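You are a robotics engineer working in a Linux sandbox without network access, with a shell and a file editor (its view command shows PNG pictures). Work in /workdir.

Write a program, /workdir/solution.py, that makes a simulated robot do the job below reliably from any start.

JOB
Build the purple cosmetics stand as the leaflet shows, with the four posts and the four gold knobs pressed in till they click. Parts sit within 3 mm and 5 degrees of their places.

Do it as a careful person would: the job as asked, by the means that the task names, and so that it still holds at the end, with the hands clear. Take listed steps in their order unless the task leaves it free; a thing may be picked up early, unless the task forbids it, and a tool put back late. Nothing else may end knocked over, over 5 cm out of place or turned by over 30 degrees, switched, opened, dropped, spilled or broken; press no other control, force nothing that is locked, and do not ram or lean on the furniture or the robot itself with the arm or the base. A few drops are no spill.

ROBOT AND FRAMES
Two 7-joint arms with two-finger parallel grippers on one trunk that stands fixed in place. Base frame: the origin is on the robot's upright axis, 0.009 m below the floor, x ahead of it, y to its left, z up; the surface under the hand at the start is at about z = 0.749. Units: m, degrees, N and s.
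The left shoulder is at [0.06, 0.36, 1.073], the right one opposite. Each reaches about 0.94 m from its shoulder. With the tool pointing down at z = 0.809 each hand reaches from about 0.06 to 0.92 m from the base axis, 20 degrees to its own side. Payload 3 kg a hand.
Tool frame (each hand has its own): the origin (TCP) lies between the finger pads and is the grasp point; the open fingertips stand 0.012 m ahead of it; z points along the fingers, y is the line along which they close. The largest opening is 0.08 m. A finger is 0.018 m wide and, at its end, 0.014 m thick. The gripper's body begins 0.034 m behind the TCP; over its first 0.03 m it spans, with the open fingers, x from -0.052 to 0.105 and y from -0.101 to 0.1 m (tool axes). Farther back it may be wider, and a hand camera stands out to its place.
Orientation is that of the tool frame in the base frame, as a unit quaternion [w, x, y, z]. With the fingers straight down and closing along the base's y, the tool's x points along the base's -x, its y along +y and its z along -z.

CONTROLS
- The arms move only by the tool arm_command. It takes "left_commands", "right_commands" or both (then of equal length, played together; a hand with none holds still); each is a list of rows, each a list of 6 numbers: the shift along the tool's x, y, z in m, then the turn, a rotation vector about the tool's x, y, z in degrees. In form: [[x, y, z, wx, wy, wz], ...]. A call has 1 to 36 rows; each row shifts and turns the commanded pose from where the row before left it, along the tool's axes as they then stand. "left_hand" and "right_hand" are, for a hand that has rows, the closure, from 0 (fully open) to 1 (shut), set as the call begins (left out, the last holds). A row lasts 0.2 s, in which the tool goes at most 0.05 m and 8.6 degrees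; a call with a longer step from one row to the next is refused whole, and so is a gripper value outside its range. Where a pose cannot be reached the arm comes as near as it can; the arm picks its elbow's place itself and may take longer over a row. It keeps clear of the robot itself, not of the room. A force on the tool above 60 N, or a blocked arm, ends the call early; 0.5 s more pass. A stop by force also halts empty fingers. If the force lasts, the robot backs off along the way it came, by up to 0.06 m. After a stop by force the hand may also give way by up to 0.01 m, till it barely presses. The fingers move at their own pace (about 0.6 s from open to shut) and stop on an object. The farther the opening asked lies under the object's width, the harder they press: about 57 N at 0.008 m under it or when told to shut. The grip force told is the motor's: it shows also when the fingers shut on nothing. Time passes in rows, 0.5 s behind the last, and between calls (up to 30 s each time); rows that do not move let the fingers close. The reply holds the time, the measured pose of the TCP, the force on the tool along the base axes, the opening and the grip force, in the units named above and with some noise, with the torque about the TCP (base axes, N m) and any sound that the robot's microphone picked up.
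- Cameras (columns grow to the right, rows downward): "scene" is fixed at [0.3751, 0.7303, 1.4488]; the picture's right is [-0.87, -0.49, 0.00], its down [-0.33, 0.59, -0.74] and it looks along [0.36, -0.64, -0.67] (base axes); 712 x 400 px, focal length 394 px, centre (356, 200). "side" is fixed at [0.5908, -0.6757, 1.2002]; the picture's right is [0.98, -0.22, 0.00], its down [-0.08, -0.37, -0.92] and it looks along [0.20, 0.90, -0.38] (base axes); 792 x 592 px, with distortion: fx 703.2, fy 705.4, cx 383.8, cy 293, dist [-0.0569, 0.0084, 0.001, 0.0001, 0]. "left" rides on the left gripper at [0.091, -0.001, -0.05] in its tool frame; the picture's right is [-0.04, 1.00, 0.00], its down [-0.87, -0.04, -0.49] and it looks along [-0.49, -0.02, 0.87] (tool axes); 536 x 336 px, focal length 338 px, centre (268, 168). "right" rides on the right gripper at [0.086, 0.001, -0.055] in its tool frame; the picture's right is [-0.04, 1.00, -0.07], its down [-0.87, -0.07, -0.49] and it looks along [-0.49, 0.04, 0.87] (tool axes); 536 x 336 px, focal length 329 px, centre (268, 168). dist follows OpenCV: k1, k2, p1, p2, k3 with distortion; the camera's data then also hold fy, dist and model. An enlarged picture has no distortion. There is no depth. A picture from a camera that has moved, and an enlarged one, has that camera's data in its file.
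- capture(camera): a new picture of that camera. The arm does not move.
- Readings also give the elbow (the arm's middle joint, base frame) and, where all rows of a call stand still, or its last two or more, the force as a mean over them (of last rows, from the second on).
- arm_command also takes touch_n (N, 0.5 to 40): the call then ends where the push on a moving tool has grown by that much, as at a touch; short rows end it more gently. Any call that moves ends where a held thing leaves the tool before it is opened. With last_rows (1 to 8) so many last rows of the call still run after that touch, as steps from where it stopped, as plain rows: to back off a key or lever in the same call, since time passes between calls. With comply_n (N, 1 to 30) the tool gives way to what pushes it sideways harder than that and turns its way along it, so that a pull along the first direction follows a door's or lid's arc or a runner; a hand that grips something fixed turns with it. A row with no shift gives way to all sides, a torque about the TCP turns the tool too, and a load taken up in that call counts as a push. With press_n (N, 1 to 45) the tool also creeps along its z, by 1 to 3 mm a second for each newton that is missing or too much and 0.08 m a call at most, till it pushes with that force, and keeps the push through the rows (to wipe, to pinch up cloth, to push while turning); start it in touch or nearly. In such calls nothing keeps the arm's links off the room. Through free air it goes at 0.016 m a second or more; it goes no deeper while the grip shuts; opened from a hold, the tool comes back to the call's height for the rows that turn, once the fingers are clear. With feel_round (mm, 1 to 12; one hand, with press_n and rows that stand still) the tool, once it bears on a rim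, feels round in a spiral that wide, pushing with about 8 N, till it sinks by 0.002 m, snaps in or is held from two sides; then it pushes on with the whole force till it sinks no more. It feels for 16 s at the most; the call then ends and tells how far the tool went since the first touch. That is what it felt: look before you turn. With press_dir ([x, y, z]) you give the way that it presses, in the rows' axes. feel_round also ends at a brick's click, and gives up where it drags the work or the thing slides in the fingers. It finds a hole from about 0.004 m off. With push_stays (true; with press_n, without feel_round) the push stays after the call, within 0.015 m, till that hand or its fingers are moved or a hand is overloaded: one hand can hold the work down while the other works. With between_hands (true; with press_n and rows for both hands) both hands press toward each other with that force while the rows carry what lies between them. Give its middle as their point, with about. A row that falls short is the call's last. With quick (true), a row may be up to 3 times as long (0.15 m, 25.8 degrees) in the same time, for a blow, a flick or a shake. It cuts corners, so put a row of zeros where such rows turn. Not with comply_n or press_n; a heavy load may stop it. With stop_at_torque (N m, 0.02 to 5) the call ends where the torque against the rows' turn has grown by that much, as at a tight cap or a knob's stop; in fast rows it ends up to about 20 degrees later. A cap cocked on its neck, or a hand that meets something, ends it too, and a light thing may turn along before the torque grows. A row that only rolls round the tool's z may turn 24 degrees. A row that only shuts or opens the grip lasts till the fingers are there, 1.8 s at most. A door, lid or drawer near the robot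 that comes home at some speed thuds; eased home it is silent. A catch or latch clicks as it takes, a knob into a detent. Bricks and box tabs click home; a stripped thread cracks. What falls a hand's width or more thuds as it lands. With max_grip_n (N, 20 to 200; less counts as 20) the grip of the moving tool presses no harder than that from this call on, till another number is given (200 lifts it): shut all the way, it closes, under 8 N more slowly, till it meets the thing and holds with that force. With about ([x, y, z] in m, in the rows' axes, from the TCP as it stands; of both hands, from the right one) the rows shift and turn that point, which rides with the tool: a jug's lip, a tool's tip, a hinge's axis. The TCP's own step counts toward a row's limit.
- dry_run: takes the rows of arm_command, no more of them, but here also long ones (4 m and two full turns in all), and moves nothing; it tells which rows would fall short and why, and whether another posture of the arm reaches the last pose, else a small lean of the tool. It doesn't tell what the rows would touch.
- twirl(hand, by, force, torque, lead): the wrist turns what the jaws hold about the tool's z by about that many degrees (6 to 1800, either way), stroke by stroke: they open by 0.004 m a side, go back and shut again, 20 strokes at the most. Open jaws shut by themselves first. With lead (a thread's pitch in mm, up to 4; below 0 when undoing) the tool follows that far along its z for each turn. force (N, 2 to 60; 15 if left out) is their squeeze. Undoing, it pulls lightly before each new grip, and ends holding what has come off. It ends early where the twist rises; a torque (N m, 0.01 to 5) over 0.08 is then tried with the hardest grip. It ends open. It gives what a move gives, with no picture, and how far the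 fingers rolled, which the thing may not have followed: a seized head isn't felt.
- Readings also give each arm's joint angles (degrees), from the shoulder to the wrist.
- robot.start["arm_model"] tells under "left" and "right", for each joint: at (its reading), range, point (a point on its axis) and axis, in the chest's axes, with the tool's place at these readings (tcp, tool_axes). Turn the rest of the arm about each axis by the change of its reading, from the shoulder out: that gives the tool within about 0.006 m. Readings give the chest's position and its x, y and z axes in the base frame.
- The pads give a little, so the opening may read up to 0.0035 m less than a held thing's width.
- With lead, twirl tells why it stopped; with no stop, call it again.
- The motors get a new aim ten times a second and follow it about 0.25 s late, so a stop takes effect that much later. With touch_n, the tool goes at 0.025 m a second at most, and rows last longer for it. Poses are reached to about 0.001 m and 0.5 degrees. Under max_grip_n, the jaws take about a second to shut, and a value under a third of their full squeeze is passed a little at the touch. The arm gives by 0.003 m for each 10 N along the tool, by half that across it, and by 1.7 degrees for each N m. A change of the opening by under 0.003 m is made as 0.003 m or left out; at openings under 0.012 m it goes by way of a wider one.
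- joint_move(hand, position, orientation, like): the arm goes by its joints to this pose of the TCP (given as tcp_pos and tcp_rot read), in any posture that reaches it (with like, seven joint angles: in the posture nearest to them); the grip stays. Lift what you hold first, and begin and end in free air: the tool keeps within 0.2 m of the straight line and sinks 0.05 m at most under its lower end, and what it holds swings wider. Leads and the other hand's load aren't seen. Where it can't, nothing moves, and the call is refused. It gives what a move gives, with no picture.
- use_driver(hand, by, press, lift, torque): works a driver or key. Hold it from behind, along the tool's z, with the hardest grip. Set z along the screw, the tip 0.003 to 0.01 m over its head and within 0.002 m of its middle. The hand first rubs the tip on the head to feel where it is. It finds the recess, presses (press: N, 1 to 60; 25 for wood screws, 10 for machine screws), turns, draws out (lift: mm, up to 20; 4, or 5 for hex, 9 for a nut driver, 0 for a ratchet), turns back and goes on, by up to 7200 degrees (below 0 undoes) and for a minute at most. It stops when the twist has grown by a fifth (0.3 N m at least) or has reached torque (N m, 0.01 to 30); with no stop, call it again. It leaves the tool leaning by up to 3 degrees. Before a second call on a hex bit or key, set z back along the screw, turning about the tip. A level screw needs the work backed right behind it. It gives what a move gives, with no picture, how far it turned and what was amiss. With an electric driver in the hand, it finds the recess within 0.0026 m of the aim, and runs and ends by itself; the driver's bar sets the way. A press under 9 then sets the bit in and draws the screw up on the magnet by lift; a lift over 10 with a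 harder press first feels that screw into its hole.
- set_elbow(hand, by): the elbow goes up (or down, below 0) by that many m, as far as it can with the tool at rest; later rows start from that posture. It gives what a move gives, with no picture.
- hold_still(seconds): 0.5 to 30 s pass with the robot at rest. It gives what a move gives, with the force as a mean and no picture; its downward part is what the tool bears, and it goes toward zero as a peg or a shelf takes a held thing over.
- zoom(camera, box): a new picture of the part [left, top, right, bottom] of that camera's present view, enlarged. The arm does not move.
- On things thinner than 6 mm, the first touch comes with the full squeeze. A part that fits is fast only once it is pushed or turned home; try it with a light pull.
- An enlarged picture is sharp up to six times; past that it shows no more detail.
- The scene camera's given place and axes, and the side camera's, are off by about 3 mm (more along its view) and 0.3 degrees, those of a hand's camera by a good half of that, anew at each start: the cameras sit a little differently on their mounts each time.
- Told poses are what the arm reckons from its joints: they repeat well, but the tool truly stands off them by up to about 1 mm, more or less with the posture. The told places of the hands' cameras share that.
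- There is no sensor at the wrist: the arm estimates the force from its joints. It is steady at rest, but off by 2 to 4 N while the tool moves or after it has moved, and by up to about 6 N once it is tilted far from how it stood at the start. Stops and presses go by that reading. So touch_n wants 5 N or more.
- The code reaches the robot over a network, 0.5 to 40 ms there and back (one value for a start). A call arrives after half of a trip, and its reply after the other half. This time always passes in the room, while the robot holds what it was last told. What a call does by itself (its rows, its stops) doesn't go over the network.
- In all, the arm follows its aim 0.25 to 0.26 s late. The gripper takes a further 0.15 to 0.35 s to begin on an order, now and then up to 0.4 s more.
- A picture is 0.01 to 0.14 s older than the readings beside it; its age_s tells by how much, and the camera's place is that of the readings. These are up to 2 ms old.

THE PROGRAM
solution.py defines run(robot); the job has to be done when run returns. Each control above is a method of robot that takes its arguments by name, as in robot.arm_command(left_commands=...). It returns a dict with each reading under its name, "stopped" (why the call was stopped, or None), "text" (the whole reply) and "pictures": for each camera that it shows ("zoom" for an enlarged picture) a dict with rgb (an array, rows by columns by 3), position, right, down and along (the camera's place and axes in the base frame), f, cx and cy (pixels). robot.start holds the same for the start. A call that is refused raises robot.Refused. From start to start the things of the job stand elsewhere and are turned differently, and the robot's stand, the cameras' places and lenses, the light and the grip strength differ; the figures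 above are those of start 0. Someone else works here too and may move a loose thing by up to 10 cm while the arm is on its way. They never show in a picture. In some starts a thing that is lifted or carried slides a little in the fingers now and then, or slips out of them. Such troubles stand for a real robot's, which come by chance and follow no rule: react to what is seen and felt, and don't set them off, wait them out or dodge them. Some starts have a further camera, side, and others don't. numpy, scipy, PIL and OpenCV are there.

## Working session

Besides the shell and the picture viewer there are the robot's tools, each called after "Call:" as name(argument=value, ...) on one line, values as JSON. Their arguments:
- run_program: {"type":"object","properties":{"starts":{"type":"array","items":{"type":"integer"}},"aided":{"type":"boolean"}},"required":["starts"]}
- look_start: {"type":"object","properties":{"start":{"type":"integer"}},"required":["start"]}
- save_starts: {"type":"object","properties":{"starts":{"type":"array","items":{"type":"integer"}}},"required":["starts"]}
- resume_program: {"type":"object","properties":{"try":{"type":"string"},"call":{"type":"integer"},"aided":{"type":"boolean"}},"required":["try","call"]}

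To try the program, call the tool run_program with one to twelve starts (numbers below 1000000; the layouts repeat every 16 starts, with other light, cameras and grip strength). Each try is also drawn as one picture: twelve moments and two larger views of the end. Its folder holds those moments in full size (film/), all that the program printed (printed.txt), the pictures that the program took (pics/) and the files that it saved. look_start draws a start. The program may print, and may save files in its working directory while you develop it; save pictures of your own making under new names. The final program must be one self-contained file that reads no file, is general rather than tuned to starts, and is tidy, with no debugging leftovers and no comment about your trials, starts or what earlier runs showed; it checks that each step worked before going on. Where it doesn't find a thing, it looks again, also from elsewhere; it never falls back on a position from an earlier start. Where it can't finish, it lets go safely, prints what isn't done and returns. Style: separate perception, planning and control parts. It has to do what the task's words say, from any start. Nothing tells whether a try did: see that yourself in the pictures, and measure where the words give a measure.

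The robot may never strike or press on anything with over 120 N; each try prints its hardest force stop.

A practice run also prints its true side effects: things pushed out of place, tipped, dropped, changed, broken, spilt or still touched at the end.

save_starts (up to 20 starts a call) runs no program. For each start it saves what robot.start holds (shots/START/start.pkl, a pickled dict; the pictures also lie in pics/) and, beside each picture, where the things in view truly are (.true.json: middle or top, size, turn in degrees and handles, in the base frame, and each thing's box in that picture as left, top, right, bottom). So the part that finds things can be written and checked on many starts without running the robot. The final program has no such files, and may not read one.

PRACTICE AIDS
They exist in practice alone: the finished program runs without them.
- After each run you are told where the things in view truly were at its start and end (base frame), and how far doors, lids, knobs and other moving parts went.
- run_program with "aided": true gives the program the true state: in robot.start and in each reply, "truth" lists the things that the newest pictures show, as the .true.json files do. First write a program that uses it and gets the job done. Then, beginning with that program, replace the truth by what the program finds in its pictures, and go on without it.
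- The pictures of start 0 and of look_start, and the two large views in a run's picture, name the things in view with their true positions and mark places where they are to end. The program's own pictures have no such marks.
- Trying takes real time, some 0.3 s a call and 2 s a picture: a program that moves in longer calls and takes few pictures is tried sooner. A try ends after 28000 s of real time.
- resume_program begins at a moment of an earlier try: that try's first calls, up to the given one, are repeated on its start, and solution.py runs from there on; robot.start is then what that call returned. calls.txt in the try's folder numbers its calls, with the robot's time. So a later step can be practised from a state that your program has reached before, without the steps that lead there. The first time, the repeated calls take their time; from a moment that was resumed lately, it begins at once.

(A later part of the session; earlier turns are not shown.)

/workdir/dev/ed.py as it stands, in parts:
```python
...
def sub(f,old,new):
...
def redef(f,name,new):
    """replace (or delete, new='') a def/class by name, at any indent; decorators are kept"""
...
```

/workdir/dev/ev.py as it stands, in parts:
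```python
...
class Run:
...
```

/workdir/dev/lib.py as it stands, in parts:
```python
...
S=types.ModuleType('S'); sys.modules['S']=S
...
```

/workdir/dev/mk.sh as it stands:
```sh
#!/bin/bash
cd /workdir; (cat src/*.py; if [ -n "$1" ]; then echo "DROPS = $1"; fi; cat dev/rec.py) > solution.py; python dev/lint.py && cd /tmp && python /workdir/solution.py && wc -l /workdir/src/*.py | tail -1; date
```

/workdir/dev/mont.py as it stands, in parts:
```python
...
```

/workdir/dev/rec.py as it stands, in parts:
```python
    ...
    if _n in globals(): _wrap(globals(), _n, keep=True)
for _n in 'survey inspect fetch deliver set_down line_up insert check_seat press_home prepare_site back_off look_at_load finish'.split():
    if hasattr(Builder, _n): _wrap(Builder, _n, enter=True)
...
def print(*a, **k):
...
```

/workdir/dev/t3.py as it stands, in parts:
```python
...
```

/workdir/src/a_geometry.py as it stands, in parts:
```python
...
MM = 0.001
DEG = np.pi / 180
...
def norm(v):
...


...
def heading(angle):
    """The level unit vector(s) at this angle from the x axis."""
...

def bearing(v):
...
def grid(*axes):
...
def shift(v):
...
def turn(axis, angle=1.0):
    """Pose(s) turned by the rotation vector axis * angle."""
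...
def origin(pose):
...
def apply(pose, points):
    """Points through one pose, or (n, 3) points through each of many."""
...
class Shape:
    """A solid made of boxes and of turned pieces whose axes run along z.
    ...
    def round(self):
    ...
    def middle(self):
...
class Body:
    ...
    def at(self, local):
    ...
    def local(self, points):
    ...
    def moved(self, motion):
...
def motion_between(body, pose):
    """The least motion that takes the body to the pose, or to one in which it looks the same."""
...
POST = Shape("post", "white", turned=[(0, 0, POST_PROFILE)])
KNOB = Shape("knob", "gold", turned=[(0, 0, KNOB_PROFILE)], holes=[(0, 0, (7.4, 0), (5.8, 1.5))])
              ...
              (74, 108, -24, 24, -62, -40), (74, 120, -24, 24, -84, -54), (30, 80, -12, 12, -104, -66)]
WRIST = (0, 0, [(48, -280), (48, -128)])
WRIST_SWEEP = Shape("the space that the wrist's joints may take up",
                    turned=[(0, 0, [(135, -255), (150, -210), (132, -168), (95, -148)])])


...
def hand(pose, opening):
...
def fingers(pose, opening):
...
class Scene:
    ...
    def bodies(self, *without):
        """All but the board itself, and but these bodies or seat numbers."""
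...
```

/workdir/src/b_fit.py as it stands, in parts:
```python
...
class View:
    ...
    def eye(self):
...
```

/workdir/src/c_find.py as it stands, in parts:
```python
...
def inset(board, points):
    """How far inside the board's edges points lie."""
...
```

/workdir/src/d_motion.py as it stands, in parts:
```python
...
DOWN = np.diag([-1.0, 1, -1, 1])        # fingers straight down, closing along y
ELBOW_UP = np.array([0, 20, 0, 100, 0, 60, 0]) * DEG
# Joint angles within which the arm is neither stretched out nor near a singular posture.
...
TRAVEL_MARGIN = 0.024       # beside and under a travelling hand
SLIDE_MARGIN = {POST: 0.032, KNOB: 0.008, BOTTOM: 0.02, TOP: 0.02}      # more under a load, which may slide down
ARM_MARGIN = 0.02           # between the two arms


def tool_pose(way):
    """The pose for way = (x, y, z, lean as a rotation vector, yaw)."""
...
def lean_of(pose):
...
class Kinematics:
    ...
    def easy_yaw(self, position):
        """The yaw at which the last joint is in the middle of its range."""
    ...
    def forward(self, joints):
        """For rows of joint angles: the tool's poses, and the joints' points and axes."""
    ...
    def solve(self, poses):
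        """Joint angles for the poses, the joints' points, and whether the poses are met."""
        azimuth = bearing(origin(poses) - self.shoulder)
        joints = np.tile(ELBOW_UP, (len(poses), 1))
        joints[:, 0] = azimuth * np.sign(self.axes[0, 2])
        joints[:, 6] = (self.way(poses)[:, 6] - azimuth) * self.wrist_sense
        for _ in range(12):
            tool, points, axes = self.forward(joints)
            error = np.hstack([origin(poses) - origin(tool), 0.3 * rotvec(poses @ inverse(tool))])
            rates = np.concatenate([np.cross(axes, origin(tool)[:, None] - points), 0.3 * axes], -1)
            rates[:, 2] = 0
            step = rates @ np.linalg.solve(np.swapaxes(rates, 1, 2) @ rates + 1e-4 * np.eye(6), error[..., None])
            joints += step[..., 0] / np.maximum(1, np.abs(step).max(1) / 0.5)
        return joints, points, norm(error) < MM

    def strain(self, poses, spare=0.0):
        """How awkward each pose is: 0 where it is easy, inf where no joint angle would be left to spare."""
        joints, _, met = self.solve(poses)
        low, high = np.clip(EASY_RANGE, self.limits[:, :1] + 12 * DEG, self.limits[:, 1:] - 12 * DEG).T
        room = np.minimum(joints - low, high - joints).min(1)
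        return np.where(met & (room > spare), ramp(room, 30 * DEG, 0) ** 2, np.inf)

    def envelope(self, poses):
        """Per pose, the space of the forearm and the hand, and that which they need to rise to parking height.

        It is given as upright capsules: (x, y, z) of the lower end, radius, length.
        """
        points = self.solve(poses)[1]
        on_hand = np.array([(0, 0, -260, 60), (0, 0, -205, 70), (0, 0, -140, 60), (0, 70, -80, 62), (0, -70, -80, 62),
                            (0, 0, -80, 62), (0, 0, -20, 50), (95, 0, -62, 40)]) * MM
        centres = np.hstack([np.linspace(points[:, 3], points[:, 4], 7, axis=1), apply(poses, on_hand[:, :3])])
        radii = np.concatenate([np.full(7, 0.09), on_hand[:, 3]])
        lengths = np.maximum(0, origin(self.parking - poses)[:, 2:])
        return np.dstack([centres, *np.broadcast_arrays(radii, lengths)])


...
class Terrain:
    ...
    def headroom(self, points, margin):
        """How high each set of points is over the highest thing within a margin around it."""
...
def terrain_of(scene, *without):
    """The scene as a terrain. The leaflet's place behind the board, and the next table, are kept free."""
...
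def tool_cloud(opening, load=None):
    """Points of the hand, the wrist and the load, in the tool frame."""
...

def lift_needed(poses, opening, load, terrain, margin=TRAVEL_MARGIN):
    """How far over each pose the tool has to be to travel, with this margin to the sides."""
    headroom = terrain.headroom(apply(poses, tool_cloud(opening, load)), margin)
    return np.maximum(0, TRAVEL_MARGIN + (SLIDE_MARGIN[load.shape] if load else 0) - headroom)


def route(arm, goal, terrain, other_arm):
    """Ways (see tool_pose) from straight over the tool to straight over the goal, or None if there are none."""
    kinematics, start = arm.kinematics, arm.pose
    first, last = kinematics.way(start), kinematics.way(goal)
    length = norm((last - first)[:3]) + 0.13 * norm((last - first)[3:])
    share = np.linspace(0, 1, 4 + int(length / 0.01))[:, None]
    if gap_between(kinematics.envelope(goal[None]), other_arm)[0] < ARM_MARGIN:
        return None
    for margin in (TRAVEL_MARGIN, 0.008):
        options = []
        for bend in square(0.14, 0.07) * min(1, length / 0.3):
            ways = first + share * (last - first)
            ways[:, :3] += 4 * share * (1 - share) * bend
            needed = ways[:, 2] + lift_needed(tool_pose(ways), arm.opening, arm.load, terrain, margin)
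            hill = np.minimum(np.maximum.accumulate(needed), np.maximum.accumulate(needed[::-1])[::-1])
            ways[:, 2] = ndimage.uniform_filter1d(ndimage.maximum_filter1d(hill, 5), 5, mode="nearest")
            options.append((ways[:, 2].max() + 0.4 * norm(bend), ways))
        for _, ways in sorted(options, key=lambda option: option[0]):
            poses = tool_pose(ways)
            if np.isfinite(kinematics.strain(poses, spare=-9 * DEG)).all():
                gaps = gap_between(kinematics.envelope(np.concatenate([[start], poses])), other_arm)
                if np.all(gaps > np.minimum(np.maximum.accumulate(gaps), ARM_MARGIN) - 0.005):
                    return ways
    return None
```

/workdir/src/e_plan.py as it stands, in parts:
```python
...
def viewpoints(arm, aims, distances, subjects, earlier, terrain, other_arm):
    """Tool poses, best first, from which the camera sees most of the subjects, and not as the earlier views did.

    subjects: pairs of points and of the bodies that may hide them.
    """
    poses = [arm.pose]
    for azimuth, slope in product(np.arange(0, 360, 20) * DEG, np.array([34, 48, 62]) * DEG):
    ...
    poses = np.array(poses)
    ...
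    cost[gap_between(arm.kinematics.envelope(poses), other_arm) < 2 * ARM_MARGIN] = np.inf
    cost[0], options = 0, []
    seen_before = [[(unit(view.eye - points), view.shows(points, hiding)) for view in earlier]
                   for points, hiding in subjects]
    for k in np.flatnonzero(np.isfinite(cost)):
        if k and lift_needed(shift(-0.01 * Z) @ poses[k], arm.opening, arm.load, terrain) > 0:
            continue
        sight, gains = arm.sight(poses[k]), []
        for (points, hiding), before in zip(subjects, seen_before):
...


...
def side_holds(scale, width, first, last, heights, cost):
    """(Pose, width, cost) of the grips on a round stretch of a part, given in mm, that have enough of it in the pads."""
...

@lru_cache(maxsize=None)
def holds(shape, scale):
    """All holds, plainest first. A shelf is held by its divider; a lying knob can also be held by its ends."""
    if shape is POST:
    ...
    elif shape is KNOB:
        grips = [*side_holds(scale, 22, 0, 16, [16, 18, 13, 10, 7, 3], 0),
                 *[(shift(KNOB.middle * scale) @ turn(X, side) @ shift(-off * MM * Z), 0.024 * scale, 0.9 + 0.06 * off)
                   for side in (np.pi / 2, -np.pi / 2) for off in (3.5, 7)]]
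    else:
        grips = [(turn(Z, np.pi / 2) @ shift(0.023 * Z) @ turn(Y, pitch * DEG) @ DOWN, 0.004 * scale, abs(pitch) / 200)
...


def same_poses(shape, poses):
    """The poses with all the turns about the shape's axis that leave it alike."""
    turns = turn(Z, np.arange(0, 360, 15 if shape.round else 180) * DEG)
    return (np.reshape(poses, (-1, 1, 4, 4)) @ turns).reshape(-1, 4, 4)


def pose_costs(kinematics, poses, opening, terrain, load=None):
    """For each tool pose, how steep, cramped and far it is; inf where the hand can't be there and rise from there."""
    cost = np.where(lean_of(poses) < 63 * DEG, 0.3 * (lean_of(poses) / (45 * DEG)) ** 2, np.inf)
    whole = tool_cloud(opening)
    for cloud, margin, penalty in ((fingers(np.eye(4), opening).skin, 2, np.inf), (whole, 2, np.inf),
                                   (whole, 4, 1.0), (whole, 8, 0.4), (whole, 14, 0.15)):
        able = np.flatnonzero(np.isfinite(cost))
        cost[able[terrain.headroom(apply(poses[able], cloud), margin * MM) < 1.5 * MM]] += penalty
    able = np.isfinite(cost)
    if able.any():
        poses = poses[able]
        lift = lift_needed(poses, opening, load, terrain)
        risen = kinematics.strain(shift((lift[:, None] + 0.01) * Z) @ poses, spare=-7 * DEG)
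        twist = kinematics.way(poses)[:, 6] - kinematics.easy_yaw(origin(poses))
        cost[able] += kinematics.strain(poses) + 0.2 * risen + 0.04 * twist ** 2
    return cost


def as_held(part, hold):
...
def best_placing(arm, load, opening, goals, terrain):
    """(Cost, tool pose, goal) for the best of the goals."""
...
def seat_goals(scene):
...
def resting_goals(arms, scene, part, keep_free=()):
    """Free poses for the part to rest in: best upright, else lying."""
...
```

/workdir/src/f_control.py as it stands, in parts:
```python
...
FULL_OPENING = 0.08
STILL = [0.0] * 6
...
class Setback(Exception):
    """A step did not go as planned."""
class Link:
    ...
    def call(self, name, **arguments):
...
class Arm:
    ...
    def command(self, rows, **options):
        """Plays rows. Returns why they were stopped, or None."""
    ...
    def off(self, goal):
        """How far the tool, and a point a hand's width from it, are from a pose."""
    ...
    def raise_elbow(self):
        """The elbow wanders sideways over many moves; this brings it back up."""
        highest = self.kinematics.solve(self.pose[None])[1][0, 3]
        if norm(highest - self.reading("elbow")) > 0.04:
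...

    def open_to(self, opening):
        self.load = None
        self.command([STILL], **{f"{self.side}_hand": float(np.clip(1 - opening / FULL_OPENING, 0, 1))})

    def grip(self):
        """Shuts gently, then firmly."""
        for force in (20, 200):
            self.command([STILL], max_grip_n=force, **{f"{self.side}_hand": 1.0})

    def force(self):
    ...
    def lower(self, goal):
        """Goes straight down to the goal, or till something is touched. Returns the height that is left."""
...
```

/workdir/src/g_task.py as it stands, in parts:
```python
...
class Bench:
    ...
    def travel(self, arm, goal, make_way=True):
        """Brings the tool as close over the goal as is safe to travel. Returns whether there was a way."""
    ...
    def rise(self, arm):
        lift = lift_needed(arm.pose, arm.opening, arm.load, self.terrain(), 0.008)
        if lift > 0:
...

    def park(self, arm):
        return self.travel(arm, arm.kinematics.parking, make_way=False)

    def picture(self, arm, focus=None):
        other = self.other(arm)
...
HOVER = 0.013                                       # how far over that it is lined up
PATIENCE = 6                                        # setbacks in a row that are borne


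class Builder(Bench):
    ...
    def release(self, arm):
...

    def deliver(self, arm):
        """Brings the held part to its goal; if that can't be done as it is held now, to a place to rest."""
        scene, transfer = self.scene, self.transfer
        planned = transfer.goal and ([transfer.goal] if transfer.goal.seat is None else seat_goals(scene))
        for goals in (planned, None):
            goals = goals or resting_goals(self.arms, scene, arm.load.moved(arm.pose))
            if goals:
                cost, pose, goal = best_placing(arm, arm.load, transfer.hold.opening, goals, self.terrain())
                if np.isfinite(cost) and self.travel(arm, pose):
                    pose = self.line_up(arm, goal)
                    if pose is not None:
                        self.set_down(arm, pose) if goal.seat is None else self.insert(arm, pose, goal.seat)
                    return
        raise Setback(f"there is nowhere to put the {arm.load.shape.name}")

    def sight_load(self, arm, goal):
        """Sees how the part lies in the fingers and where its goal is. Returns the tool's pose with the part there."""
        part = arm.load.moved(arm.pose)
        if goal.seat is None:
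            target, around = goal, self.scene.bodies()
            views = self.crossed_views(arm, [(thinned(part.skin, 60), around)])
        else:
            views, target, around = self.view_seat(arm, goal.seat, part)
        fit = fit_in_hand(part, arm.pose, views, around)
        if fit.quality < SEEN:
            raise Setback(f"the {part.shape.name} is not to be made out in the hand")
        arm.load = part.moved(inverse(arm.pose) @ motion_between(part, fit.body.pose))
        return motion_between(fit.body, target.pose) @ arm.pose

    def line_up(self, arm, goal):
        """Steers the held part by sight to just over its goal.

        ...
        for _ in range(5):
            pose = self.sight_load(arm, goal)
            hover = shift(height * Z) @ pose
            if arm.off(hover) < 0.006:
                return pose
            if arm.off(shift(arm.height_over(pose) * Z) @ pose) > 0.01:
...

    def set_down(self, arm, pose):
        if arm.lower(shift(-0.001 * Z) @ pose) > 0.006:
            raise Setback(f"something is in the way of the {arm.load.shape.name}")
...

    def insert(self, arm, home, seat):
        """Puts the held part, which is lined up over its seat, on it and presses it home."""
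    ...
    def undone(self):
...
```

View /workdir/start0/pics/000_side.png

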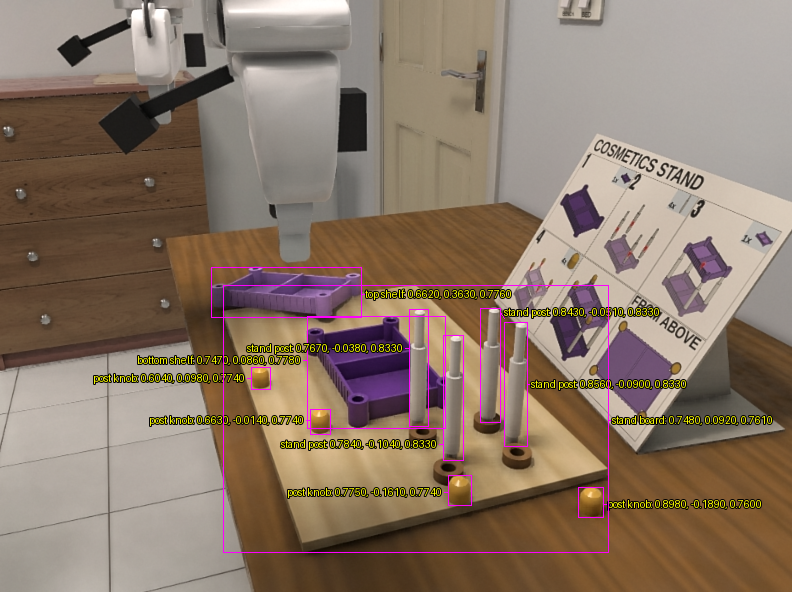

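```bash
cd /workdir && cat > /tmp/e.py <<'E'
import sys; sys.path.insert(0,'/workdir/dev')
from ed import *
sub('e_plan.py','''@lru_cache(maxsize=None)
def holds(shape, scale):''','''def end_holds(scale):
    """(Pose, width, cost) of the grips on the two ends of a knob; the last ones have it in the pads' corners only."""
    for side, way, (x, z) in product((1, -1), (1, -1), [(0, 4), (4, 7), (7, 10), (10, 13), (12.5, 15.5)]):
        if x or way > 0:
            pose = shift(KNOB.middle * scale) @ turn(X, side * np.pi / 2) @ shift(np.array([way * x, 0, -z]) * MM)
            yield pose, 2 * KNOB.middle[2] * scale, 1.1 + (x / 8) ** 2


@lru_cache(maxsize=None)
def holds(shape, scale):''')
sub('e_plan.py','''        grips = [*side_holds(scale, 22, 0, 16, [16, 18, 13, 10, 7, 3], 0),
                 *[(shift(KNOB.middle * scale) @ turn(X, side) @ shift(-off * MM * Z), 0.024 * scale, 0.9 + 0.06 * off)
                   for side in (np.pi / 2, -np.pi / 2) for off in (3.5, 7)]]
''','''        grips = [*side_holds(scale, 22, 0, 16, [16, 18, 13, 10, 7, 3], 0), *end_holds(scale)]
''')
sub('e_plan.py','''"""All holds, plainest first. A shelf is held by its divider; a lying knob can also be held by its ends."""''','''"""All holds, plainest first. A shelf is held by its divider."""''')
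redef('f_control.py','open_to','''    def open_to(self, opening):
        self.load = None
        for _ in range(3):
            self.command([STILL], **{f"{self.side}_hand": float(np.clip(1 - opening / FULL_OPENING, 0, 1))})
            if abs(self.opening - opening) < 0.0035:
                return
        raise Setback(f"the {self.side} hand's fingers do not go where they are sent")
''')
redef('f_control.py','grip','''    def grip(self):
        """Shuts gently, then firmly."""
        for force, rows in ((20, 1), (200, 3)):
            self.command([STILL] * rows, max_grip_n=force, **{f"{self.side}_hand": 1.0})
''')
E
python /tmp/e.py; dev/mk.sh; cat dev/lib.py; cat > /tmp/t.py <<'E'
import sys,time; sys.path.insert(0,'/workdir/dev')
from ev import *
r=Run('022_start1'); t=time.time(); T=r.call(112); print(time.time()-t)
if T: print(T.cost,T.hold,lean_of(T.grasp)/DEG,origin(T.goal.pose),T.arm.kinematics.solve(T.grasp[None])[0]/DEG)
E
python /tmp/t.py
```

```text
unused {'PATIENCE'}
 1996 total
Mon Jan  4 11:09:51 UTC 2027
import glob,sys,types,pickle,os
import numpy as np, cv2
np.set_printoptions(precision=4,suppress=True,linewidth=200)
S=types.ModuleType('S'); sys.modules['S']=S
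_src=''.join(open(f).read() for f in sorted(glob.glob('/workdir/src/[a-y]_*.py')))
open('/tmp/S_%d.py'%os.getpid(),'w').write(_src)
exec(compile(_src,'/tmp/S_%d.py'%os.getpid(),'exec'),S.__dict__)
globals().update({k:v for k,v in S.__dict__.items() if not k.startswith('__')})
from mont import mont
def mkview(p,src='x'):
    T=np.eye(4); T[:3,:3]=Rotation.from_matrix(np.array([p['right'],p['down'],p['along']]).T).as_matrix(); T[:3,3]=p['position']
    return View(src,p['rgb'],T,p['f'],np.array([p['cx'],p['cy']])-.5)
def tcp(st,h):
    q=st[h+'_tcp_rot']; T=shift(st[h+'_tcp_pos']); T[:3,:3]=Rotation.from_quat([*q[1:],q[0]]).as_matrix(); return T
def dots(im,uv,col,k=1,r=12):
    for u in uv:
        if abs(u).max()<1e4: cv2.circle(im,(int(((u[0]+.5)*k-.5)*16),int(((u[1]+.5)*k-.5)*16)),r,col,-1,cv2.LINE_AA,4)
def overlay(v,bodies,k=1,others=()):
    im=cv2.resize(v.rgb[...,::-1],None,fx=k,fy=k,interpolation=cv2.INTER_CUBIC)
    for b in bodies:
        e=outline(b,v,others); uv=v.project(b.at(e.local)); dots(im,uv[e.outer],(0,255,0),k); dots(im,uv[~e.outer],(255,255,0),k)
    return im
def showfit(fit,k=1):
    out=[]
    for e,a in zip(fit.edges,fit.agreement):
        im=cv2.resize(e.view.rgb[...,::-1],None,fx=k,fy=k,interpolation=cv2.INTER_CUBIC); uv=e.view.project(fit.body.at(e.local))
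        dots(im,uv[a>.4],(0,255,0),k); dots(im,uv[a<=.4],(0,0,255),k); out.append(im)
    return out
def loaddata(run):
    d=pickle.load(open(f'/workdir/runs/{run}/data.pkl','rb')); T={}
    for s in d['shots']:
        s['view']=View(s['source'],cv2.imdecode(s['rgb'],1),s['pose'],s['f'],s['middle'],[fingers(s['tool'],s['opening']),hand(s['otool'],s['oopening'])])
        if s['tag']!='cal':
          for t in s['truth']:
            if not any(u['name']==t['name'] and norm(np.array(u['centre'])-t['centre'])<.01 for u in T.values()): T[len(T)]=t
    d['truth']=list(T.values()); return d
def tbody(t):
    sh={'bottom shelf':BOTTOM,'top shelf':TOP,'stand post':POST,'post knob':KNOB,'stand board':BOARD}[t['name']]
    sc={'stand post':t['size'][2]/.148,'post knob':t['size'][2]/.024,'stand board':t['size'][0]/.55}.get(t['name'],t['size'][0]/.212)
    return Body(sh,shift([*t['centre'][:2],t['foot_top_z'][0]])@turn(Z,t['yaw']*DEG),sc)
17.180212259292603
```

```bash
cd /workdir/dev && rm -f /tmp/S_*.py; cat > /tmp/t.py <<'E'
import sys; sys.path.insert(0,'/workdir/dev')
from ev import *
r=Run('022_start1'); arms,scene,part,goals=r[112]
terrain=terrain_of(scene,part); arm=arms[1]; K=arm.kinematics
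print(inset(scene.board,part.at([[0,0,0],[0,0,.024]])), scene.board.scale)
for hold in holds(part.shape,part.scale):
    if hold.width<.024: continue
    load=as_held(part,hold); poses=same_poses(KNOB,[part.pose])@hold.pose
    lean=lean_of(poses)<63*DEG
    fh=terrain.headroom(apply(poses,fingers(np.eye(4),hold.opening).skin),2*MM)
    wh=terrain.headroom(apply(poses,tool_cloud(hold.opening)),2*MM)
    st=K.strain(poses)
    for k in range(len(poses)):
        if lean[k] and fh[k]>-.002 and np.isfinite(K.strain(poses[k:k+1],-10*DEG)[0]): print(round(hold.cost,2),round(lean_of(poses[k])/DEG),round(bearing(poses[k][:3,2])/DEG),round(bearing(poses[k][:3,0])/DEG),(np.array([fh[k],wh[k]])*1000).round(1),st[k],(K.solve(poses[k:k+1])[0][0]/DEG).round())
print(K.limits/DEG)
E
python /tmp/t.py | cut -c1-200 | head -70
```

```text
[-0.0149 -0.0378] 1.0274320073086056
3.54 30 -17 -16 [1.3 1.3] inf [   8.   84.    0.   32.  -20.   38. -143.]
3.54 45 -16 -15 [  1.4 -19.2] 0.707867309454336 [   6.   76.    0.   51.  -56.   19. -110.]
3.54 60 -16 -15 [  1.3 -73. ] 0.6647670221258276 [   6.   75.    0.   51. -102.   20.  -66.]
3.54 30 -17 164 [ 1.3 -3.1] inf [  8.  84.   0.  33. -20.  37.  37.]
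3.54 45 -16 165 [  1.4 -31.7] 0.7094906423185585 [  6.  76.   0.  51. -57.  19.  71.]
3.54 60 -16 165 [  1.3 -67.2] inf [   6.   75.    0.   51. -102.   20.  114.]
3.99 30 -17 -16 [1.3 1.3] inf [   8.   84.    0.   32.  -20.   38. -143.]
3.99 45 -16 -15 [  1.5 -19.2] 0.707867309454336 [   6.   76.    0.   51.  -56.   19. -110.]
3.99 60 -16 -15 [  1.3 -73. ] 0.6647670221258276 [   6.   75.    0.   51. -102.   20.  -66.]
3.99 30 -17 164 [ 1.3 -3.1] inf [  8.  84.   0.  33. -20.  37.  37.]
3.99 45 -16 165 [  1.5 -31.7] 0.7094906423185585 [  6.  76.   0.  51. -57.  19.  71.]
3.99 60 -16 165 [  1.3 -67.2] inf [   6.   75.    0.   51. -102.   20.  114.]
[[-164.  164.]
 [ -99.   99.]
 [-164.  164.]
 [   6.  174.]
 [-164.  164.]
 [ -33.  179.]
 [-209.  119.]]
```

```bash
cd /workdir && cat > /tmp/e.py <<'E'
import sys; sys.path.insert(0,'/workdir/dev')
from ed import *
sub('e_plan.py','(12.5, 15.5)','(13, 16)')
sub('e_plan.py','np.arange(0, 360, 15 if shape.round else 180)','np.arange(0, 360, 7.5 if shape.round else 180)')
sub('/workdir/dev/lib.py',"open('/tmp/S_%d.py'%os.getpid(),'w')","open('/tmp/S.py','w')")
sub('/workdir/dev/lib.py',"'/tmp/S_%d.py'%os.getpid(),'exec'","'/tmp/S.py','exec'")
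E
python /tmp/e.py; python /tmp/t.py | cut -c1-200 | head -12;  cat > /tmp/t2.py <<'E'
import sys,time; sys.path.insert(0,'/workdir/dev')
from ev import *
r=Run('022_start1'); t=time.time(); T=r.call(112); print(time.time()-t)
if T: print(T.cost,T.hold,lean_of(T.grasp)/DEG,origin(T.goal.pose),T.arm.kinematics.solve(T.grasp[None])[0]/DEG)
E
python /tmp/t2.py; mv /tmp/t2.py /tmp/t3.py
```

```text
[-0.0149 -0.0378] 1.0274320073086056
3.74 30 -17 -16 [1.9 1.9] inf [   8.   84.    0.   32.  -20.   38. -143.]
3.74 38 -17 -16 [ 2.1 -3. ] 0.6825639678163645 [   7.   77.    0.   47.  -36.   25. -129.]
3.74 45 -16 -15 [  2.1 -18.5] 0.70787192262444 [   6.   76.    0.   51.  -56.   19. -110.]
3.74 53 -16 -15 [  2.1 -34.7] 0.7908939686038281 [  5.  75.   0.  51. -80.  17. -88.]
3.74 60 -16 -15 [  1.9 -72.3] 0.6640576108569063 [   6.   75.    0.   51. -102.   20.  -66.]
3.74 30 -17 164 [ 1.9 -2.4] inf [  8.  84.   0.  33. -20.  37.  37.]
3.74 38 -17 164 [  2.1 -16.8] 0.6745151749662538 [  7.  77.   0.  47. -36.  25.  51.]
3.74 45 -16 165 [  2.1 -31. ] 0.7094905993235658 [  6.  76.   0.  51. -57.  19.  71.]
3.74 53 -16 165 [  2.1 -45.7] 0.7910925686146597 [  5.  75.   0.  51. -80.  17.  92.]
3.74 60 -16 165 [  1.9 -66.5] inf [   6.   75.    0.   51. -102.   20.  114.]
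4.19 30 -17 -16 [2. 2.] inf [   8.   84.    0.   32.  -20.   38. -143.]
27.801889419555664
```

```bash
cd /workdir && cat >> /tmp/t.py <<'E'
for hold in holds(part.shape,part.scale):
    if hold.width<.024: continue
    for p in same_poses(KNOB,[part.pose])@hold.pose:
        if 35<lean_of(p)/DEG<47 and abs(hold.cost-3.74)<.01 and np.isfinite(K.strain(p[None])[0]):
            c=tool_cloud(hold.opening); w=apply(p,c); h=terrain.headroom(w[:,None],2*MM); k=h.argmin()
            print('>>',round(lean_of(p)/DEG),round(bearing(p[:3,0])/DEG),h[k],c[k],w[k],scene.board.local(w[k]))
print('>>',[(b.shape.name,b.centre) for b in scene.bodies()])
E
python /tmp/t.py | grep '>>'
```

```text
>> 38 -16 -0.002953375725741836 [-0.045  -0.1431 -0.21  ] [ 0.8088 -0.0752  0.9197] [0.1114 0.0409 0.1651]
>> 45 -15 -0.01851294978540885 [-0.0245 -0.1434 -0.1995] [ 0.8112 -0.0757  0.9042] [0.1121 0.0432 0.15  ]
>> 38 -16 -0.014624209627781548 [-0.0245 -0.1434 -0.1995] [ 0.8108 -0.0756  0.9081] [0.1119 0.0428 0.1538]
>> 45 -15 -0.029463234067236166 [-0.0035 -0.141  -0.189 ] [ 0.8143 -0.0793  0.8932] [0.1158 0.0458 0.1393]
>> 38 164 -0.04117879255289303 [ 0.12   0.024 -0.054] [ 0.7899 -0.1955  0.7356] [ 0.226   0.0109 -0.0141]
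>> 45 165 -0.060295150892809235 [ 0.12   0.024 -0.054] [ 0.7943 -0.1969  0.7165] [ 0.2278  0.015  -0.0327]
>> 38 164 -0.016824167631713016 [ 0.108  0.024 -0.04 ] [ 0.8271 -0.206   0.7476] [ 0.2398  0.0459 -0.0024]
>> 45 165 -0.03099616611922651 [ 0.108  0.024 -0.04 ] [ 0.8297 -0.2068  0.7335] [ 0.2409  0.0483 -0.0162]
>> [("the board's rings", array([0.7556, 0.0344, 0.7706])), ('bottom shelf', array([0.7279, 0.0034, 0.7809])), ('knob', array([ 0.643 , -0.1635,  0.7775])), ('knob', array([ 0.9258, -0.259 ,  0.7613])), ('post', array([ 0.6256, -0.0423,  0.8569])), ('post', array([ 0.8169, -0.0647,  0.8569])), ('post', array([0.8302, 0.0491, 0.8569])), ('post', array([0.639 , 0.0715, 0.8569])), ('top shelf', array([0.7279, 0.0034, 0.9062])), ('knob', array([ 0.6256, -0.0423,  0.935 ])), ('knob', array([0.639 , 0.0715, 0.935 ]))]
```

```bash
cd /workdir && cat > /tmp/e.py <<'E'
import sys; sys.path.insert(0,'/workdir/dev')
from ed import *
sub('a_geometry.py','''WRIST = (0, 0, [(48, -280), (48, -128)])
WRIST_SWEEP = Shape("the space that the wrist's joints may take up",
                    turned=[(0, 0, [(135, -255), (150, -210), (132, -168), (95, -148)])])
''','''WRIST = (0, 0, [(52, -290), (52, -165), (85, -165), (85, -128)])
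''')
sub('d_motion.py','''ARM_MARGIN = 0.02           # between the two arms
''','''ARM_MARGIN = 0.02           # between the two arms
LIMB_RADIUS = 0.06          # of the balls that stand for the forearm
''')
sub('d_motion.py','''"""Joint angles for the poses, the joints' points, and whether the poses are met."""''','''"""Joint angles for the poses, and whether the poses are met."""''')
sub('d_motion.py','return joints, points, norm(error) < MM','return joints, norm(error) < MM')
sub('d_motion.py','joints, _, met = self.solve(poses)','joints, met = self.solve(poses)')
redef('d_motion.py','envelope','''    def limb(self, poses):
        """Per pose, the centres of balls that cover the forearm from the elbow on; it widens toward the wrist."""
        _, points, axes = self.forward(self.solve(poses)[0])
        elbow, wrist, across = points[:, None, 3], points[:, None, 4], axes[:, None, 5]
        along, aside = grid(np.linspace(0, 1, 7), [-0.07, 0, 0.07]).T[..., None]
        return elbow + along * (wrist - elbow) + aside * along ** 2 * across

    def envelope(self, poses):
        """Per pose, the space of the forearm and the hand, and that which they need to rise to parking height.

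        It is given as upright capsules: (x, y, z) of the lower end, radius, length.
        """
        limb = self.limb(poses)
        on_hand = np.array([(0, 0, -260, 60), (0, 0, -205, 70), (0, 0, -140, 60), (0, 70, -80, 62), (0, -70, -80, 62),
                            (0, 0, -80, 62), (0, 0, -20, 50), (95, 0, -62, 40)]) * MM
        radii = np.concatenate([np.full(limb.shape[1], LIMB_RADIUS), on_hand[:, 3]])
        lengths = np.maximum(0, origin(self.parking - poses)[:, 2:])
        return np.dstack([np.hstack([limb, apply(poses, on_hand[:, :3])]), *np.broadcast_arrays(radii, lengths)])
''')
redef('d_motion.py','tool_cloud','''def limb_room(kinematics, poses, terrain):
    """How high the forearm is over the terrain for each pose."""
    around, down = grid(range(0, 360, 30), [0, 30, 55, 80]).T * DEG
    underside = LIMB_RADIUS * (heading(around) * np.cos(down)[:, None] - np.sin(down)[:, None] * Z)
    return terrain.headroom(kinematics.limb(poses)[:, :, None] + underside, 14 * MM).min(-1)
''')
redef('d_motion.py','lift_needed','''def lift_needed(kinematics, poses, opening, load, terrain, margin=TRAVEL_MARGIN):
    """How far over each pose the tool has to be to travel, with this margin to the sides."""
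    rooms = [limb_room(kinematics, poses, terrain), terrain.headroom(apply(poses, hand(AT_TOOL, opening).skin), margin)]
    if load:
        rooms.append(terrain.headroom(apply(poses, load.skin), margin) - SLIDE_MARGIN[load.shape])
    return np.maximum(0, TRAVEL_MARGIN - np.min(rooms, 0))
''')
sub('d_motion.py','''ELBOW_UP =''','''AT_TOOL = np.eye(4)                     # the tool's pose in its own frame
ELBOW_UP =''')
sub('d_motion.py','lift_needed(tool_pose(ways), arm.opening','lift_needed(kinematics, tool_pose(ways), arm.opening')
sub('e_plan.py','''    cost[0], options = 0, []
''','''    cost[lift_needed(arm.kinematics, shift(-0.01 * Z) @ poses, arm.opening, arm.load, terrain) > 0] = np.inf
    cost[0], options = 0, []
''')
sub('e_plan.py','''        if k and lift_needed(shift(-0.01 * Z) @ poses[k], arm.opening, arm.load, terrain) > 0:
            continue
''','')
redef('e_plan.py','pose_costs','''def pose_costs(kinematics, poses, opening, terrain, load=None):
    """For each tool pose, how steep, cramped and far it is; inf where the arm can't be there and rise from there."""
    cost = np.where(lean_of(poses) < 63 * DEG, 0.3 * (lean_of(poses) / (45 * DEG)) ** 2, np.inf)
    tips, whole = fingers(AT_TOOL, opening).skin, hand(AT_TOOL, opening).skin
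    for cloud, margin, penalty in ((tips, 2, np.inf), (whole, 2, np.inf),
                                   (whole, 4, 1.0), (whole, 8, 0.4), (whole, 14, 0.15)):
        able = np.flatnonzero(np.isfinite(cost))
        cost[able[terrain.headroom(apply(poses[able], cloud), margin * MM) < 1.5 * MM]] += penalty
    able = np.isfinite(cost)
    if able.any():
        poses = poses[able]
        lift = lift_needed(kinematics, poses, opening, load, terrain)
        risen = kinematics.strain(shift((lift[:, None] + 0.01) * Z) @ poses, spare=-7 * DEG)
        twist = kinematics.way(poses)[:, 6] - kinematics.easy_yaw(origin(poses))
        low = np.interp(limb_room(kinematics, poses, terrain), [0, 0.03], [1, 0], left=np.inf)
        cost[able] += kinematics.strain(poses) + 0.2 * risen + 0.04 * twist ** 2 + low
    return cost
''')
sub('f_control.py','highest = self.kinematics.solve(self.pose[None])[1][0, 3]','highest = self.kinematics.limb(self.pose[None])[0, 0]')
sub('g_task.py','lift = lift_needed(arm.pose, arm.opening, arm.load, self.terrain(), 0.008)','lift, = lift_needed(arm.kinematics, arm.pose[None], arm.opening, arm.load, self.terrain(), 0.008)')
E
python /tmp/e.py; dev/mk.sh; python /tmp/t3.py; python - <<'E'
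import sys; sys.path.insert(0,'/workdir/dev')
from lib import *
print(len(hand(AT_TOOL,.03).skin),len(fingers(AT_TOOL,.03).skin),len(holds(KNOB,1.0)),len(holds(POST,1.0)))
E
```

```text
unused {'PATIENCE'}
 2006 total
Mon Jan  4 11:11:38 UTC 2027
41.93617868423462
11.00190978612424 Hold(pose=array([[ 1.    ,  0.    ,  0.    ,  0.013 ],
       [ 0.    ,  0.    , -1.    ,  0.016 ],
       [ 0.    ,  1.    ,  0.    ,  0.0123],
       [ 0.    ,  0.    ,  0.    ,  1.    ]]), width=np.float64(0.02465836817518262), opening=np.float64(0.04065836817518262), cost=3.740625) 37.50325205406666 [ 0.706  -0.1837  0.7758] [[   6.91     77.2221    0.       47.2148  -35.6489   24.6385 -128.7087]]
3192 264 1084 328
```

```bash
cd /workdir && python -m cProfile -s cumtime /tmp/t3.py | grep -E "S.py|ncalls" | head -16 | cut -c1-120
```

```text
   ncalls  tottime  percall  cumtime  percall filename:lineno(function)
        1    0.011    0.011   54.545   54.545 S.py:1334(plan_relay)
     3744    0.131    0.000   53.650    0.014 S.py:1249(placings)
     3744    0.304    0.000   53.204    0.014 S.py:1226(pose_costs)
     3278    0.007    0.000   32.890    0.010 S.py:1257(best_placing)
     3473    2.078    0.001   28.162    0.008 S.py:1000(solve)
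     1736    1.133    0.001   17.777    0.010 S.py:1091(limb_room)
    43412    3.908    0.000   16.354    0.000 S.py:991(forward)
     1736    0.098    0.000   15.048    0.009 S.py:1022(limb)
     1736    0.053    0.000   14.136    0.008 S.py:1015(strain)
    22270    5.991    0.000   12.726    0.001 S.py:1072(headroom)
      868    0.021    0.000   12.453    0.014 S.py:1098(lift_needed)
    32711    9.020    0.000    9.088    0.000 S.py:98(apply)
    22300    0.050    0.000    6.251    0.000 S.py:1061(cells)
    66900    3.395    0.000    6.201    0.000 S.py:1062(<genexpr>)
   312719    3.465    0.000    6.128    0.000 S.py:68(turn)
```

```bash
cd /workdir && cat > /tmp/e.py <<'E'
import sys; sys.path.insert(0,'/workdir/dev')
from ed import *
sub('d_motion.py','''            rates = np.concatenate([np.cross(axes, origin(tool)''','''            if norm(error).max() < 0.2 * MM:
                break
            rates = np.concatenate([np.cross(axes, origin(tool)''')
redef('e_plan.py','pose_costs','''def pose_costs(kinematics, poses, opening, terrain, load=None):
    """For each tool pose, how steep, cramped and far it is; inf where the arm can't be there and rise from there."""
    def cramped(body, margin, penalty):
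        return lambda some: np.where(terrain.headroom(apply(some, body.skin), margin * MM) < 1.5 * MM, penalty, 0)

    def awkward(some):
        twist = kinematics.way(some)[:, 6] - kinematics.easy_yaw(origin(some))
        return kinematics.strain(some) + 0.04 * twist ** 2

    def hemmed_in(some):
        risen = shift((lift_needed(kinematics, some, opening, load, terrain)[:, None] + 0.01) * Z) @ some
        low = np.interp(limb_room(kinematics, some, terrain), [0, 0.03], [1, 0], left=np.inf)
        return low + 0.2 * kinematics.strain(risen, spare=-7 * DEG)

    tips, whole = fingers(AT_TOOL, opening), hand(AT_TOOL, opening)
    cost = np.where(lean_of(poses) < 63 * DEG, 0.3 * (lean_of(poses) / (45 * DEG)) ** 2, np.inf)
    for judge in (cramped(tips, 2, np.inf), cramped(whole, 2, np.inf), awkward, hemmed_in,
                  cramped(whole, 4, 1.0), cramped(whole, 8, 0.4), cramped(whole, 14, 0.15)):
        able = np.isfinite(cost)
        if able.any():
            cost[able] += judge(poses[able])
    return cost
''')
redef('g_task.py','deliver','''    def deliver(self, arm):
        """Brings the held part to its goal; if that can't be done as it is held now, to a place to rest."""
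        planned = self.transfer.goal
        goal = self.carry(arm, [planned] if planned.seat is None else seat_goals(self.scene))
        pose = self.line_up(arm, goal) if goal else None
        if pose is None:
            self.put_aside(arm)
        elif goal.seat is None:
            self.set_down(arm, pose)
        else:
            self.insert(arm, pose, goal.seat)

    def carry(self, arm, goals):
        """Brings the held part over the best of the goals. Returns that one, or None if it can get to none."""
        if not goals:
            return None
        cost, pose, goal = best_placing(arm, arm.load, self.transfer.hold.opening, goals, terrain_of(self.scene))
        return goal if np.isfinite(cost) and self.travel(arm, pose) else None

    def put_aside(self, arm):
        """Sets the held part down at a free place; by touch alone if it can't be seen how it is held."""
        goal = self.carry(arm, resting_goals(self.arms, self.scene, arm.load.moved(arm.pose)))
        if not goal:
            raise Setback(f"there is nowhere to put the {arm.load.shape.name}")
        pose = self.line_up(arm, goal)
        if pose is None:
            self.set_down(arm, motion_between(arm.load.moved(arm.pose), goal.pose) @ arm.pose, leeway=0.05)
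        else:
            self.set_down(arm, pose)
''')
sub('g_task.py','''        """Sees how the part lies in the fingers and where its goal is. Returns the tool's pose with the part there."""
''','''        """Sees how the part lies in the fingers and where its goal is.

        Returns the tool's pose with the part there, or None if the part can't be made out.
        """
''')
sub('g_task.py','''            raise Setback(f"the {part.shape.name} is not to be made out in the hand")
''','''            return None
''')
sub('g_task.py','''            pose = self.sight_load(arm, goal)
''','''            pose = self.sight_load(arm, goal)
            if pose is None:
                return None
''')
sub('g_task.py','''    def set_down(self, arm, pose):
        if arm.lower(shift(-0.001 * Z) @ pose) > 0.006:''','''    def set_down(self, arm, pose, leeway=0.006):
        if arm.lower(shift(-0.001 * Z) @ pose) > leeway:''')
sub('g_task.py','''PATIENCE = 6                                        # setbacks in a row that are borne
''','''PATIENCE = 36                                       # steps that may go by before one more part is home
''')
redef('g_task.py','build','''    def let_go(self, arm):
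        """As a last resort, lowers what the hand still holds till it touches, and opens."""
        if arm.load:
            arm.lower(shift((origin(self.scene.board.pose) - origin(arm.pose)) * Z) @ arm.pose)
            self.release(arm)

    def stand_clear(self):
        """Leaves the hands empty and away from the work."""
        for arm in self.arms:
            if arm.load:
                self.attempt(self.put_aside, arm)
                self.attempt(self.let_go, arm)
        for action in (self.rise, self.park, self.park):
            for arm in self.arms:
                self.attempt(action, arm)

    def attempt(self, action, *arguments):
        try:
            action(*arguments)
        except Setback as setback:
            print(f"Setback: {setback}.")
            self.in_doubt = True

    def build(self):
        steps = Counter()
        try:
            while self.undone() and steps[len(self.undone())] < (PATIENCE if self.scene else 4):
                steps[len(self.undone())] += 1
                self.attempt(self.step)
        finally:
            self.stand_clear()
        missing = ", ".join(f"{count} x {name}" for name, count in Counter(self.undone()).items())
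        print(f"Not done; still to be put on and pressed home: {missing}." if missing else "The stand is built.")
''')
redef('g_task.py','park','''    def park(self, arm):
        parking = arm.kinematics.parking
        return arm.off(parking) < 0.02 or self.travel(arm, parking, make_way=False)
''')
sub('/workdir/dev/rec.py','back_off look_at_load finish','put_aside let_go stand_clear')
E
python /tmp/e.py; dev/mk.sh; python /tmp/t3.py | head -1
```

```text
  2054 total
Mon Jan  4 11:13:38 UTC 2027
23.04967451095581
```

```bash
cd /workdir && sed -i 's/^PATIENCE = 36 /PATIENCE = 30 /' src/g_task.py && dev/mk.sh
```

```text
  2054 total
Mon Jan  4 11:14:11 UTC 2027
```

Call:
run_program(starts=[1,3,4,0])

```text
start 1: the program ran to its end; ended at 1453 s after 574 calls; force stops 0; side effects: none; picture: runs/023_start1/film.png
truly, at the start (base frame, m): bottom shelf middle [0.727, 0.003, 0.781], turned 174.0 degrees; top shelf middle [0.737, 0.257, 0.781], turned -153.0 degrees; stand post middle [0.787, -0.109, 0.84], turned -15.0 degrees; stand post middle [0.83, -0.108, 0.84], turned 179.0 degrees; stand post middle [0.791, -0.18, 0.84], turned -59.0 degrees; stand post middle [0.861, -0.192, 0.84], turned -56.0 degrees; post knob middle [0.603, 0.113, 0.777], turned 137.0 degrees; post knob middle [0.926, -0.259, 0.761], turned -16.0 degrees; post knob middle [0.784, -0.287, 0.762], turned -29.0 degrees; post knob middle [0.625, -0.213, 0.777], turned -77.0 degrees; stand board middle [0.756, 0.034, 0.763], turned -84.0 degrees
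truly, at the end (base frame, m): bottom shelf middle [0.729, 0.001, 0.781], turned 174.0 degrees; top shelf middle [0.729, 0.001, 0.906], turned 174.0 degrees; stand post middle [0.639, 0.069, 0.857], turned 30.0 degrees; stand post middle [0.819, -0.066, 0.857], turned -164.0 degrees; stand post middle [0.627, -0.046, 0.857], turned -44.0 degrees; stand post middle [0.831, 0.048, 0.857], turned -85.0 degrees; post knob middle [0.819, -0.066, 0.935], turned -147.0 degrees; post knob middle [0.929, -0.25, 0.762], turned -48.0 degrees; post knob middle [0.627, -0.046, 0.935], turned -169.0 degrees; post knob middle [0.639, 0.069, 0.935], turned -129.0 degrees
Setback: the top shelf slipped out of the left hand.
Setback: the right hand did not get hold of the knob.
Setback: no hand can take a knob as it lies.
Setback: no hand can take a knob as it lies.
Setback: no hand can take a knob as it lies.
Setback: no hand can take a knob as it lies.
Setback: no hand can take a knob as it lies.
Setback: no hand can take a knob as it lies.
Setback: no hand can take a knob as it lies.
Setback: no hand can take a knob as it lies.
Setback: no hand can take a knob as it lies.
Setback: no hand can take a knob as it lies.
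Setback: no hand can take a knob as it lies.
Setback: no hand can take a knob as it lies.
Setback: no hand can take a knob as it lies.
Setback: no hand can take a knob as it lies.
Setback: no hand can take a knob as it lies.
Not done; still to be put on and pressed home: 1 x knob.

start 3: the program ran to its end; ended at 1082 s after 573 calls; force stops 0; side effects: none; picture: runs/023_start3/film.png
truly, at the start (base frame, m): bottom shelf middle [0.625, 0.167, 0.771], turned 23.0 degrees; top shelf middle [0.722, 0.376, 0.771], turned -177.0 degrees; stand post middle [0.723, -0.046, 0.831], turned 177.0 degrees; stand post middle [0.819, -0.059, 0.831], turned -32.0 degrees; stand post middle [0.757, -0.115, 0.831], turned 63.0 degrees; stand post middle [0.824, -0.09, 0.831], turned -61.0 degrees; post knob middle [0.588, 0.038, 0.767], turned 98.0 degrees; post knob middle [0.845, -0.244, 0.753], turned -137.0 degrees; post knob middle [0.662, 0.016, 0.767], turned -91.0 degrees; post knob middle [0.689, -0.259, 0.753], turned -152.0 degrees; stand board middle [0.735, 0.12, 0.754], turned -84.0 degrees
truly, at the end (base frame, m): bottom shelf middle [0.654, 0.096, 0.771], turned -83.0 degrees; top shelf middle [0.654, 0.096, 0.897], turned -82.0 degrees; stand post middle [0.609, -0.007, 0.847], turned -177.0 degrees; stand post middle [0.699, 0.199, 0.847], turned -41.0 degrees; stand post middle [0.585, 0.185, 0.847], turned 74.0 degrees; stand post middle [0.723, 0.008, 0.847], turned -39.0 degrees; post knob middle [0.723, 0.008, 0.926], turned 120.0 degrees; post knob middle [0.699, 0.199, 0.926], turned -67.0 degrees; post knob middle [0.609, -0.007, 0.926], turned -53.0 degrees; post knob middle [0.585, 0.185, 0.926], turned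 -111.0 degrees
The stand is built.

start 4: the program ran to its end; ended at 1312 s after 616 calls; force stops 0; side effects: none; picture: runs/023_start4/film.png
truly, at the start (base frame, m): bottom shelf middle [0.631, 0.05, 0.776], turned -160.0 degrees; top shelf middle [0.706, 0.328, 0.776], turned 98.0 degrees; stand post middle [0.735, -0.073, 0.831], turned 63.0 degrees; stand post middle [0.831, -0.07, 0.831], turned 91.0 degrees; stand post middle [0.743, -0.131, 0.831], turned 139.0 degrees; stand post middle [0.822, -0.157, 0.831], turned -78.0 degrees; post knob middle [0.557, 0.18, 0.758], turned -88.0 degrees; post knob middle [0.674, -0.235, 0.759], turned -33.0 degrees; post knob middle [0.871, -0.255, 0.759], turned -111.0 degrees; post knob middle [0.641, -0.17, 0.772], turned -163.0 degrees; stand board middle [0.743, 0.074, 0.76], turned -85.0 degrees; perfume box middle [0.821, -0.518, 0.767], turned -114.0 degrees
truly, at the end (base frame, m): bottom shelf middle [0.682, 0.048, 0.776], turned 109.0 degrees; top shelf middle [0.683, 0.048, 0.891], turned -71.0 degrees; stand post middle [0.603, 0.114, 0.846], turned 113.0 degrees; stand post middle [0.703, 0.149, 0.846], turned 129.0 degrees; stand post middle [0.662, -0.053, 0.846], turned 150.0 degrees; stand post middle [0.762, -0.018, 0.846], turned -56.0 degrees; post knob middle [0.557, 0.18, 0.758], turned -88.0 degrees; post knob middle [0.603, 0.114, 0.919], turned -18.0 degrees; post knob middle [0.871, -0.255, 0.759], turned -111.0 degrees; post knob middle [0.662, -0.053, 0.918], turned -159.0 degrees
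Setback: there is nowhere to put the knob.
Setback: there is nowhere to put the knob.
Setback: there is nowhere to put the knob.
Setback: there is nowhere to put the knob.
Setback: there is nowhere to put the knob.
Setback: there is nowhere to put the knob.
Setback: there is nowhere to put the knob.
Setback: there is nowhere to put the knob.
Setback: there is nowhere to put the knob.
Setback: there is nowhere to put the knob.
Setback: there is nowhere to put the knob.
Setback: there is nowhere to put the knob.
Setback: there is nowhere to put the knob.
Setback: there is nowhere to put the knob.
Setback: there is nowhere to put the knob.
Setback: there is nowhere to put the knob.
Not done; still to be put on and pressed home: 3 x knob.

start 0: the program ran to its end; ended at 1121 s after 583 calls; force stops 0; side effects: none; picture: runs/023_start0/film.png
truly, at the start (base frame, m): bottom shelf middle [0.747, 0.086, 0.778], turned 98.0 degrees; top shelf middle [0.662, 0.363, 0.776], turned 146.0 degrees; stand post middle [0.767, -0.038, 0.833], turned 163.0 degrees; stand post middle [0.843, -0.051, 0.833], turned 30.0 degrees; stand post middle [0.784, -0.104, 0.833], turned -14.0 degrees; stand post middle [0.856, -0.09, 0.833], turned 120.0 degrees; post knob middle [0.775, -0.161, 0.774], turned 152.0 degrees; post knob middle [0.898, -0.189, 0.76], turned -170.0 degrees; post knob middle [0.604, 0.098, 0.774], turned -69.0 degrees; post knob middle [0.663, -0.014, 0.774], turned 154.0 degrees; stand board middle [0.748, 0.092, 0.761], turned -83.0 degrees
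truly, at the end (base frame, m): bottom shelf middle [0.671, 0.116, 0.778], turned 97.0 degrees; top shelf middle [0.671, 0.116, 0.895], turned -83.0 degrees; stand post middle [0.736, 0.033, 0.849], turned 129.0 degrees; stand post middle [0.713, 0.212, 0.849], turned 19.0 degrees; stand post middle [0.629, 0.02, 0.849], turned -2.0 degrees; stand post middle [0.606, 0.199, 0.849], turned 162.0 degrees; post knob middle [0.736, 0.033, 0.922], turned 144.0 degrees; post knob middle [0.713, 0.212, 0.922], turned 137.0 degrees; post knob middle [0.629, 0.02, 0.922], turned -83.0 degrees; post knob middle [0.606, 0.199, 0.922], turned 28.0 degrees
Setback: the right hand did not get hold of the post.
The stand is built.
```

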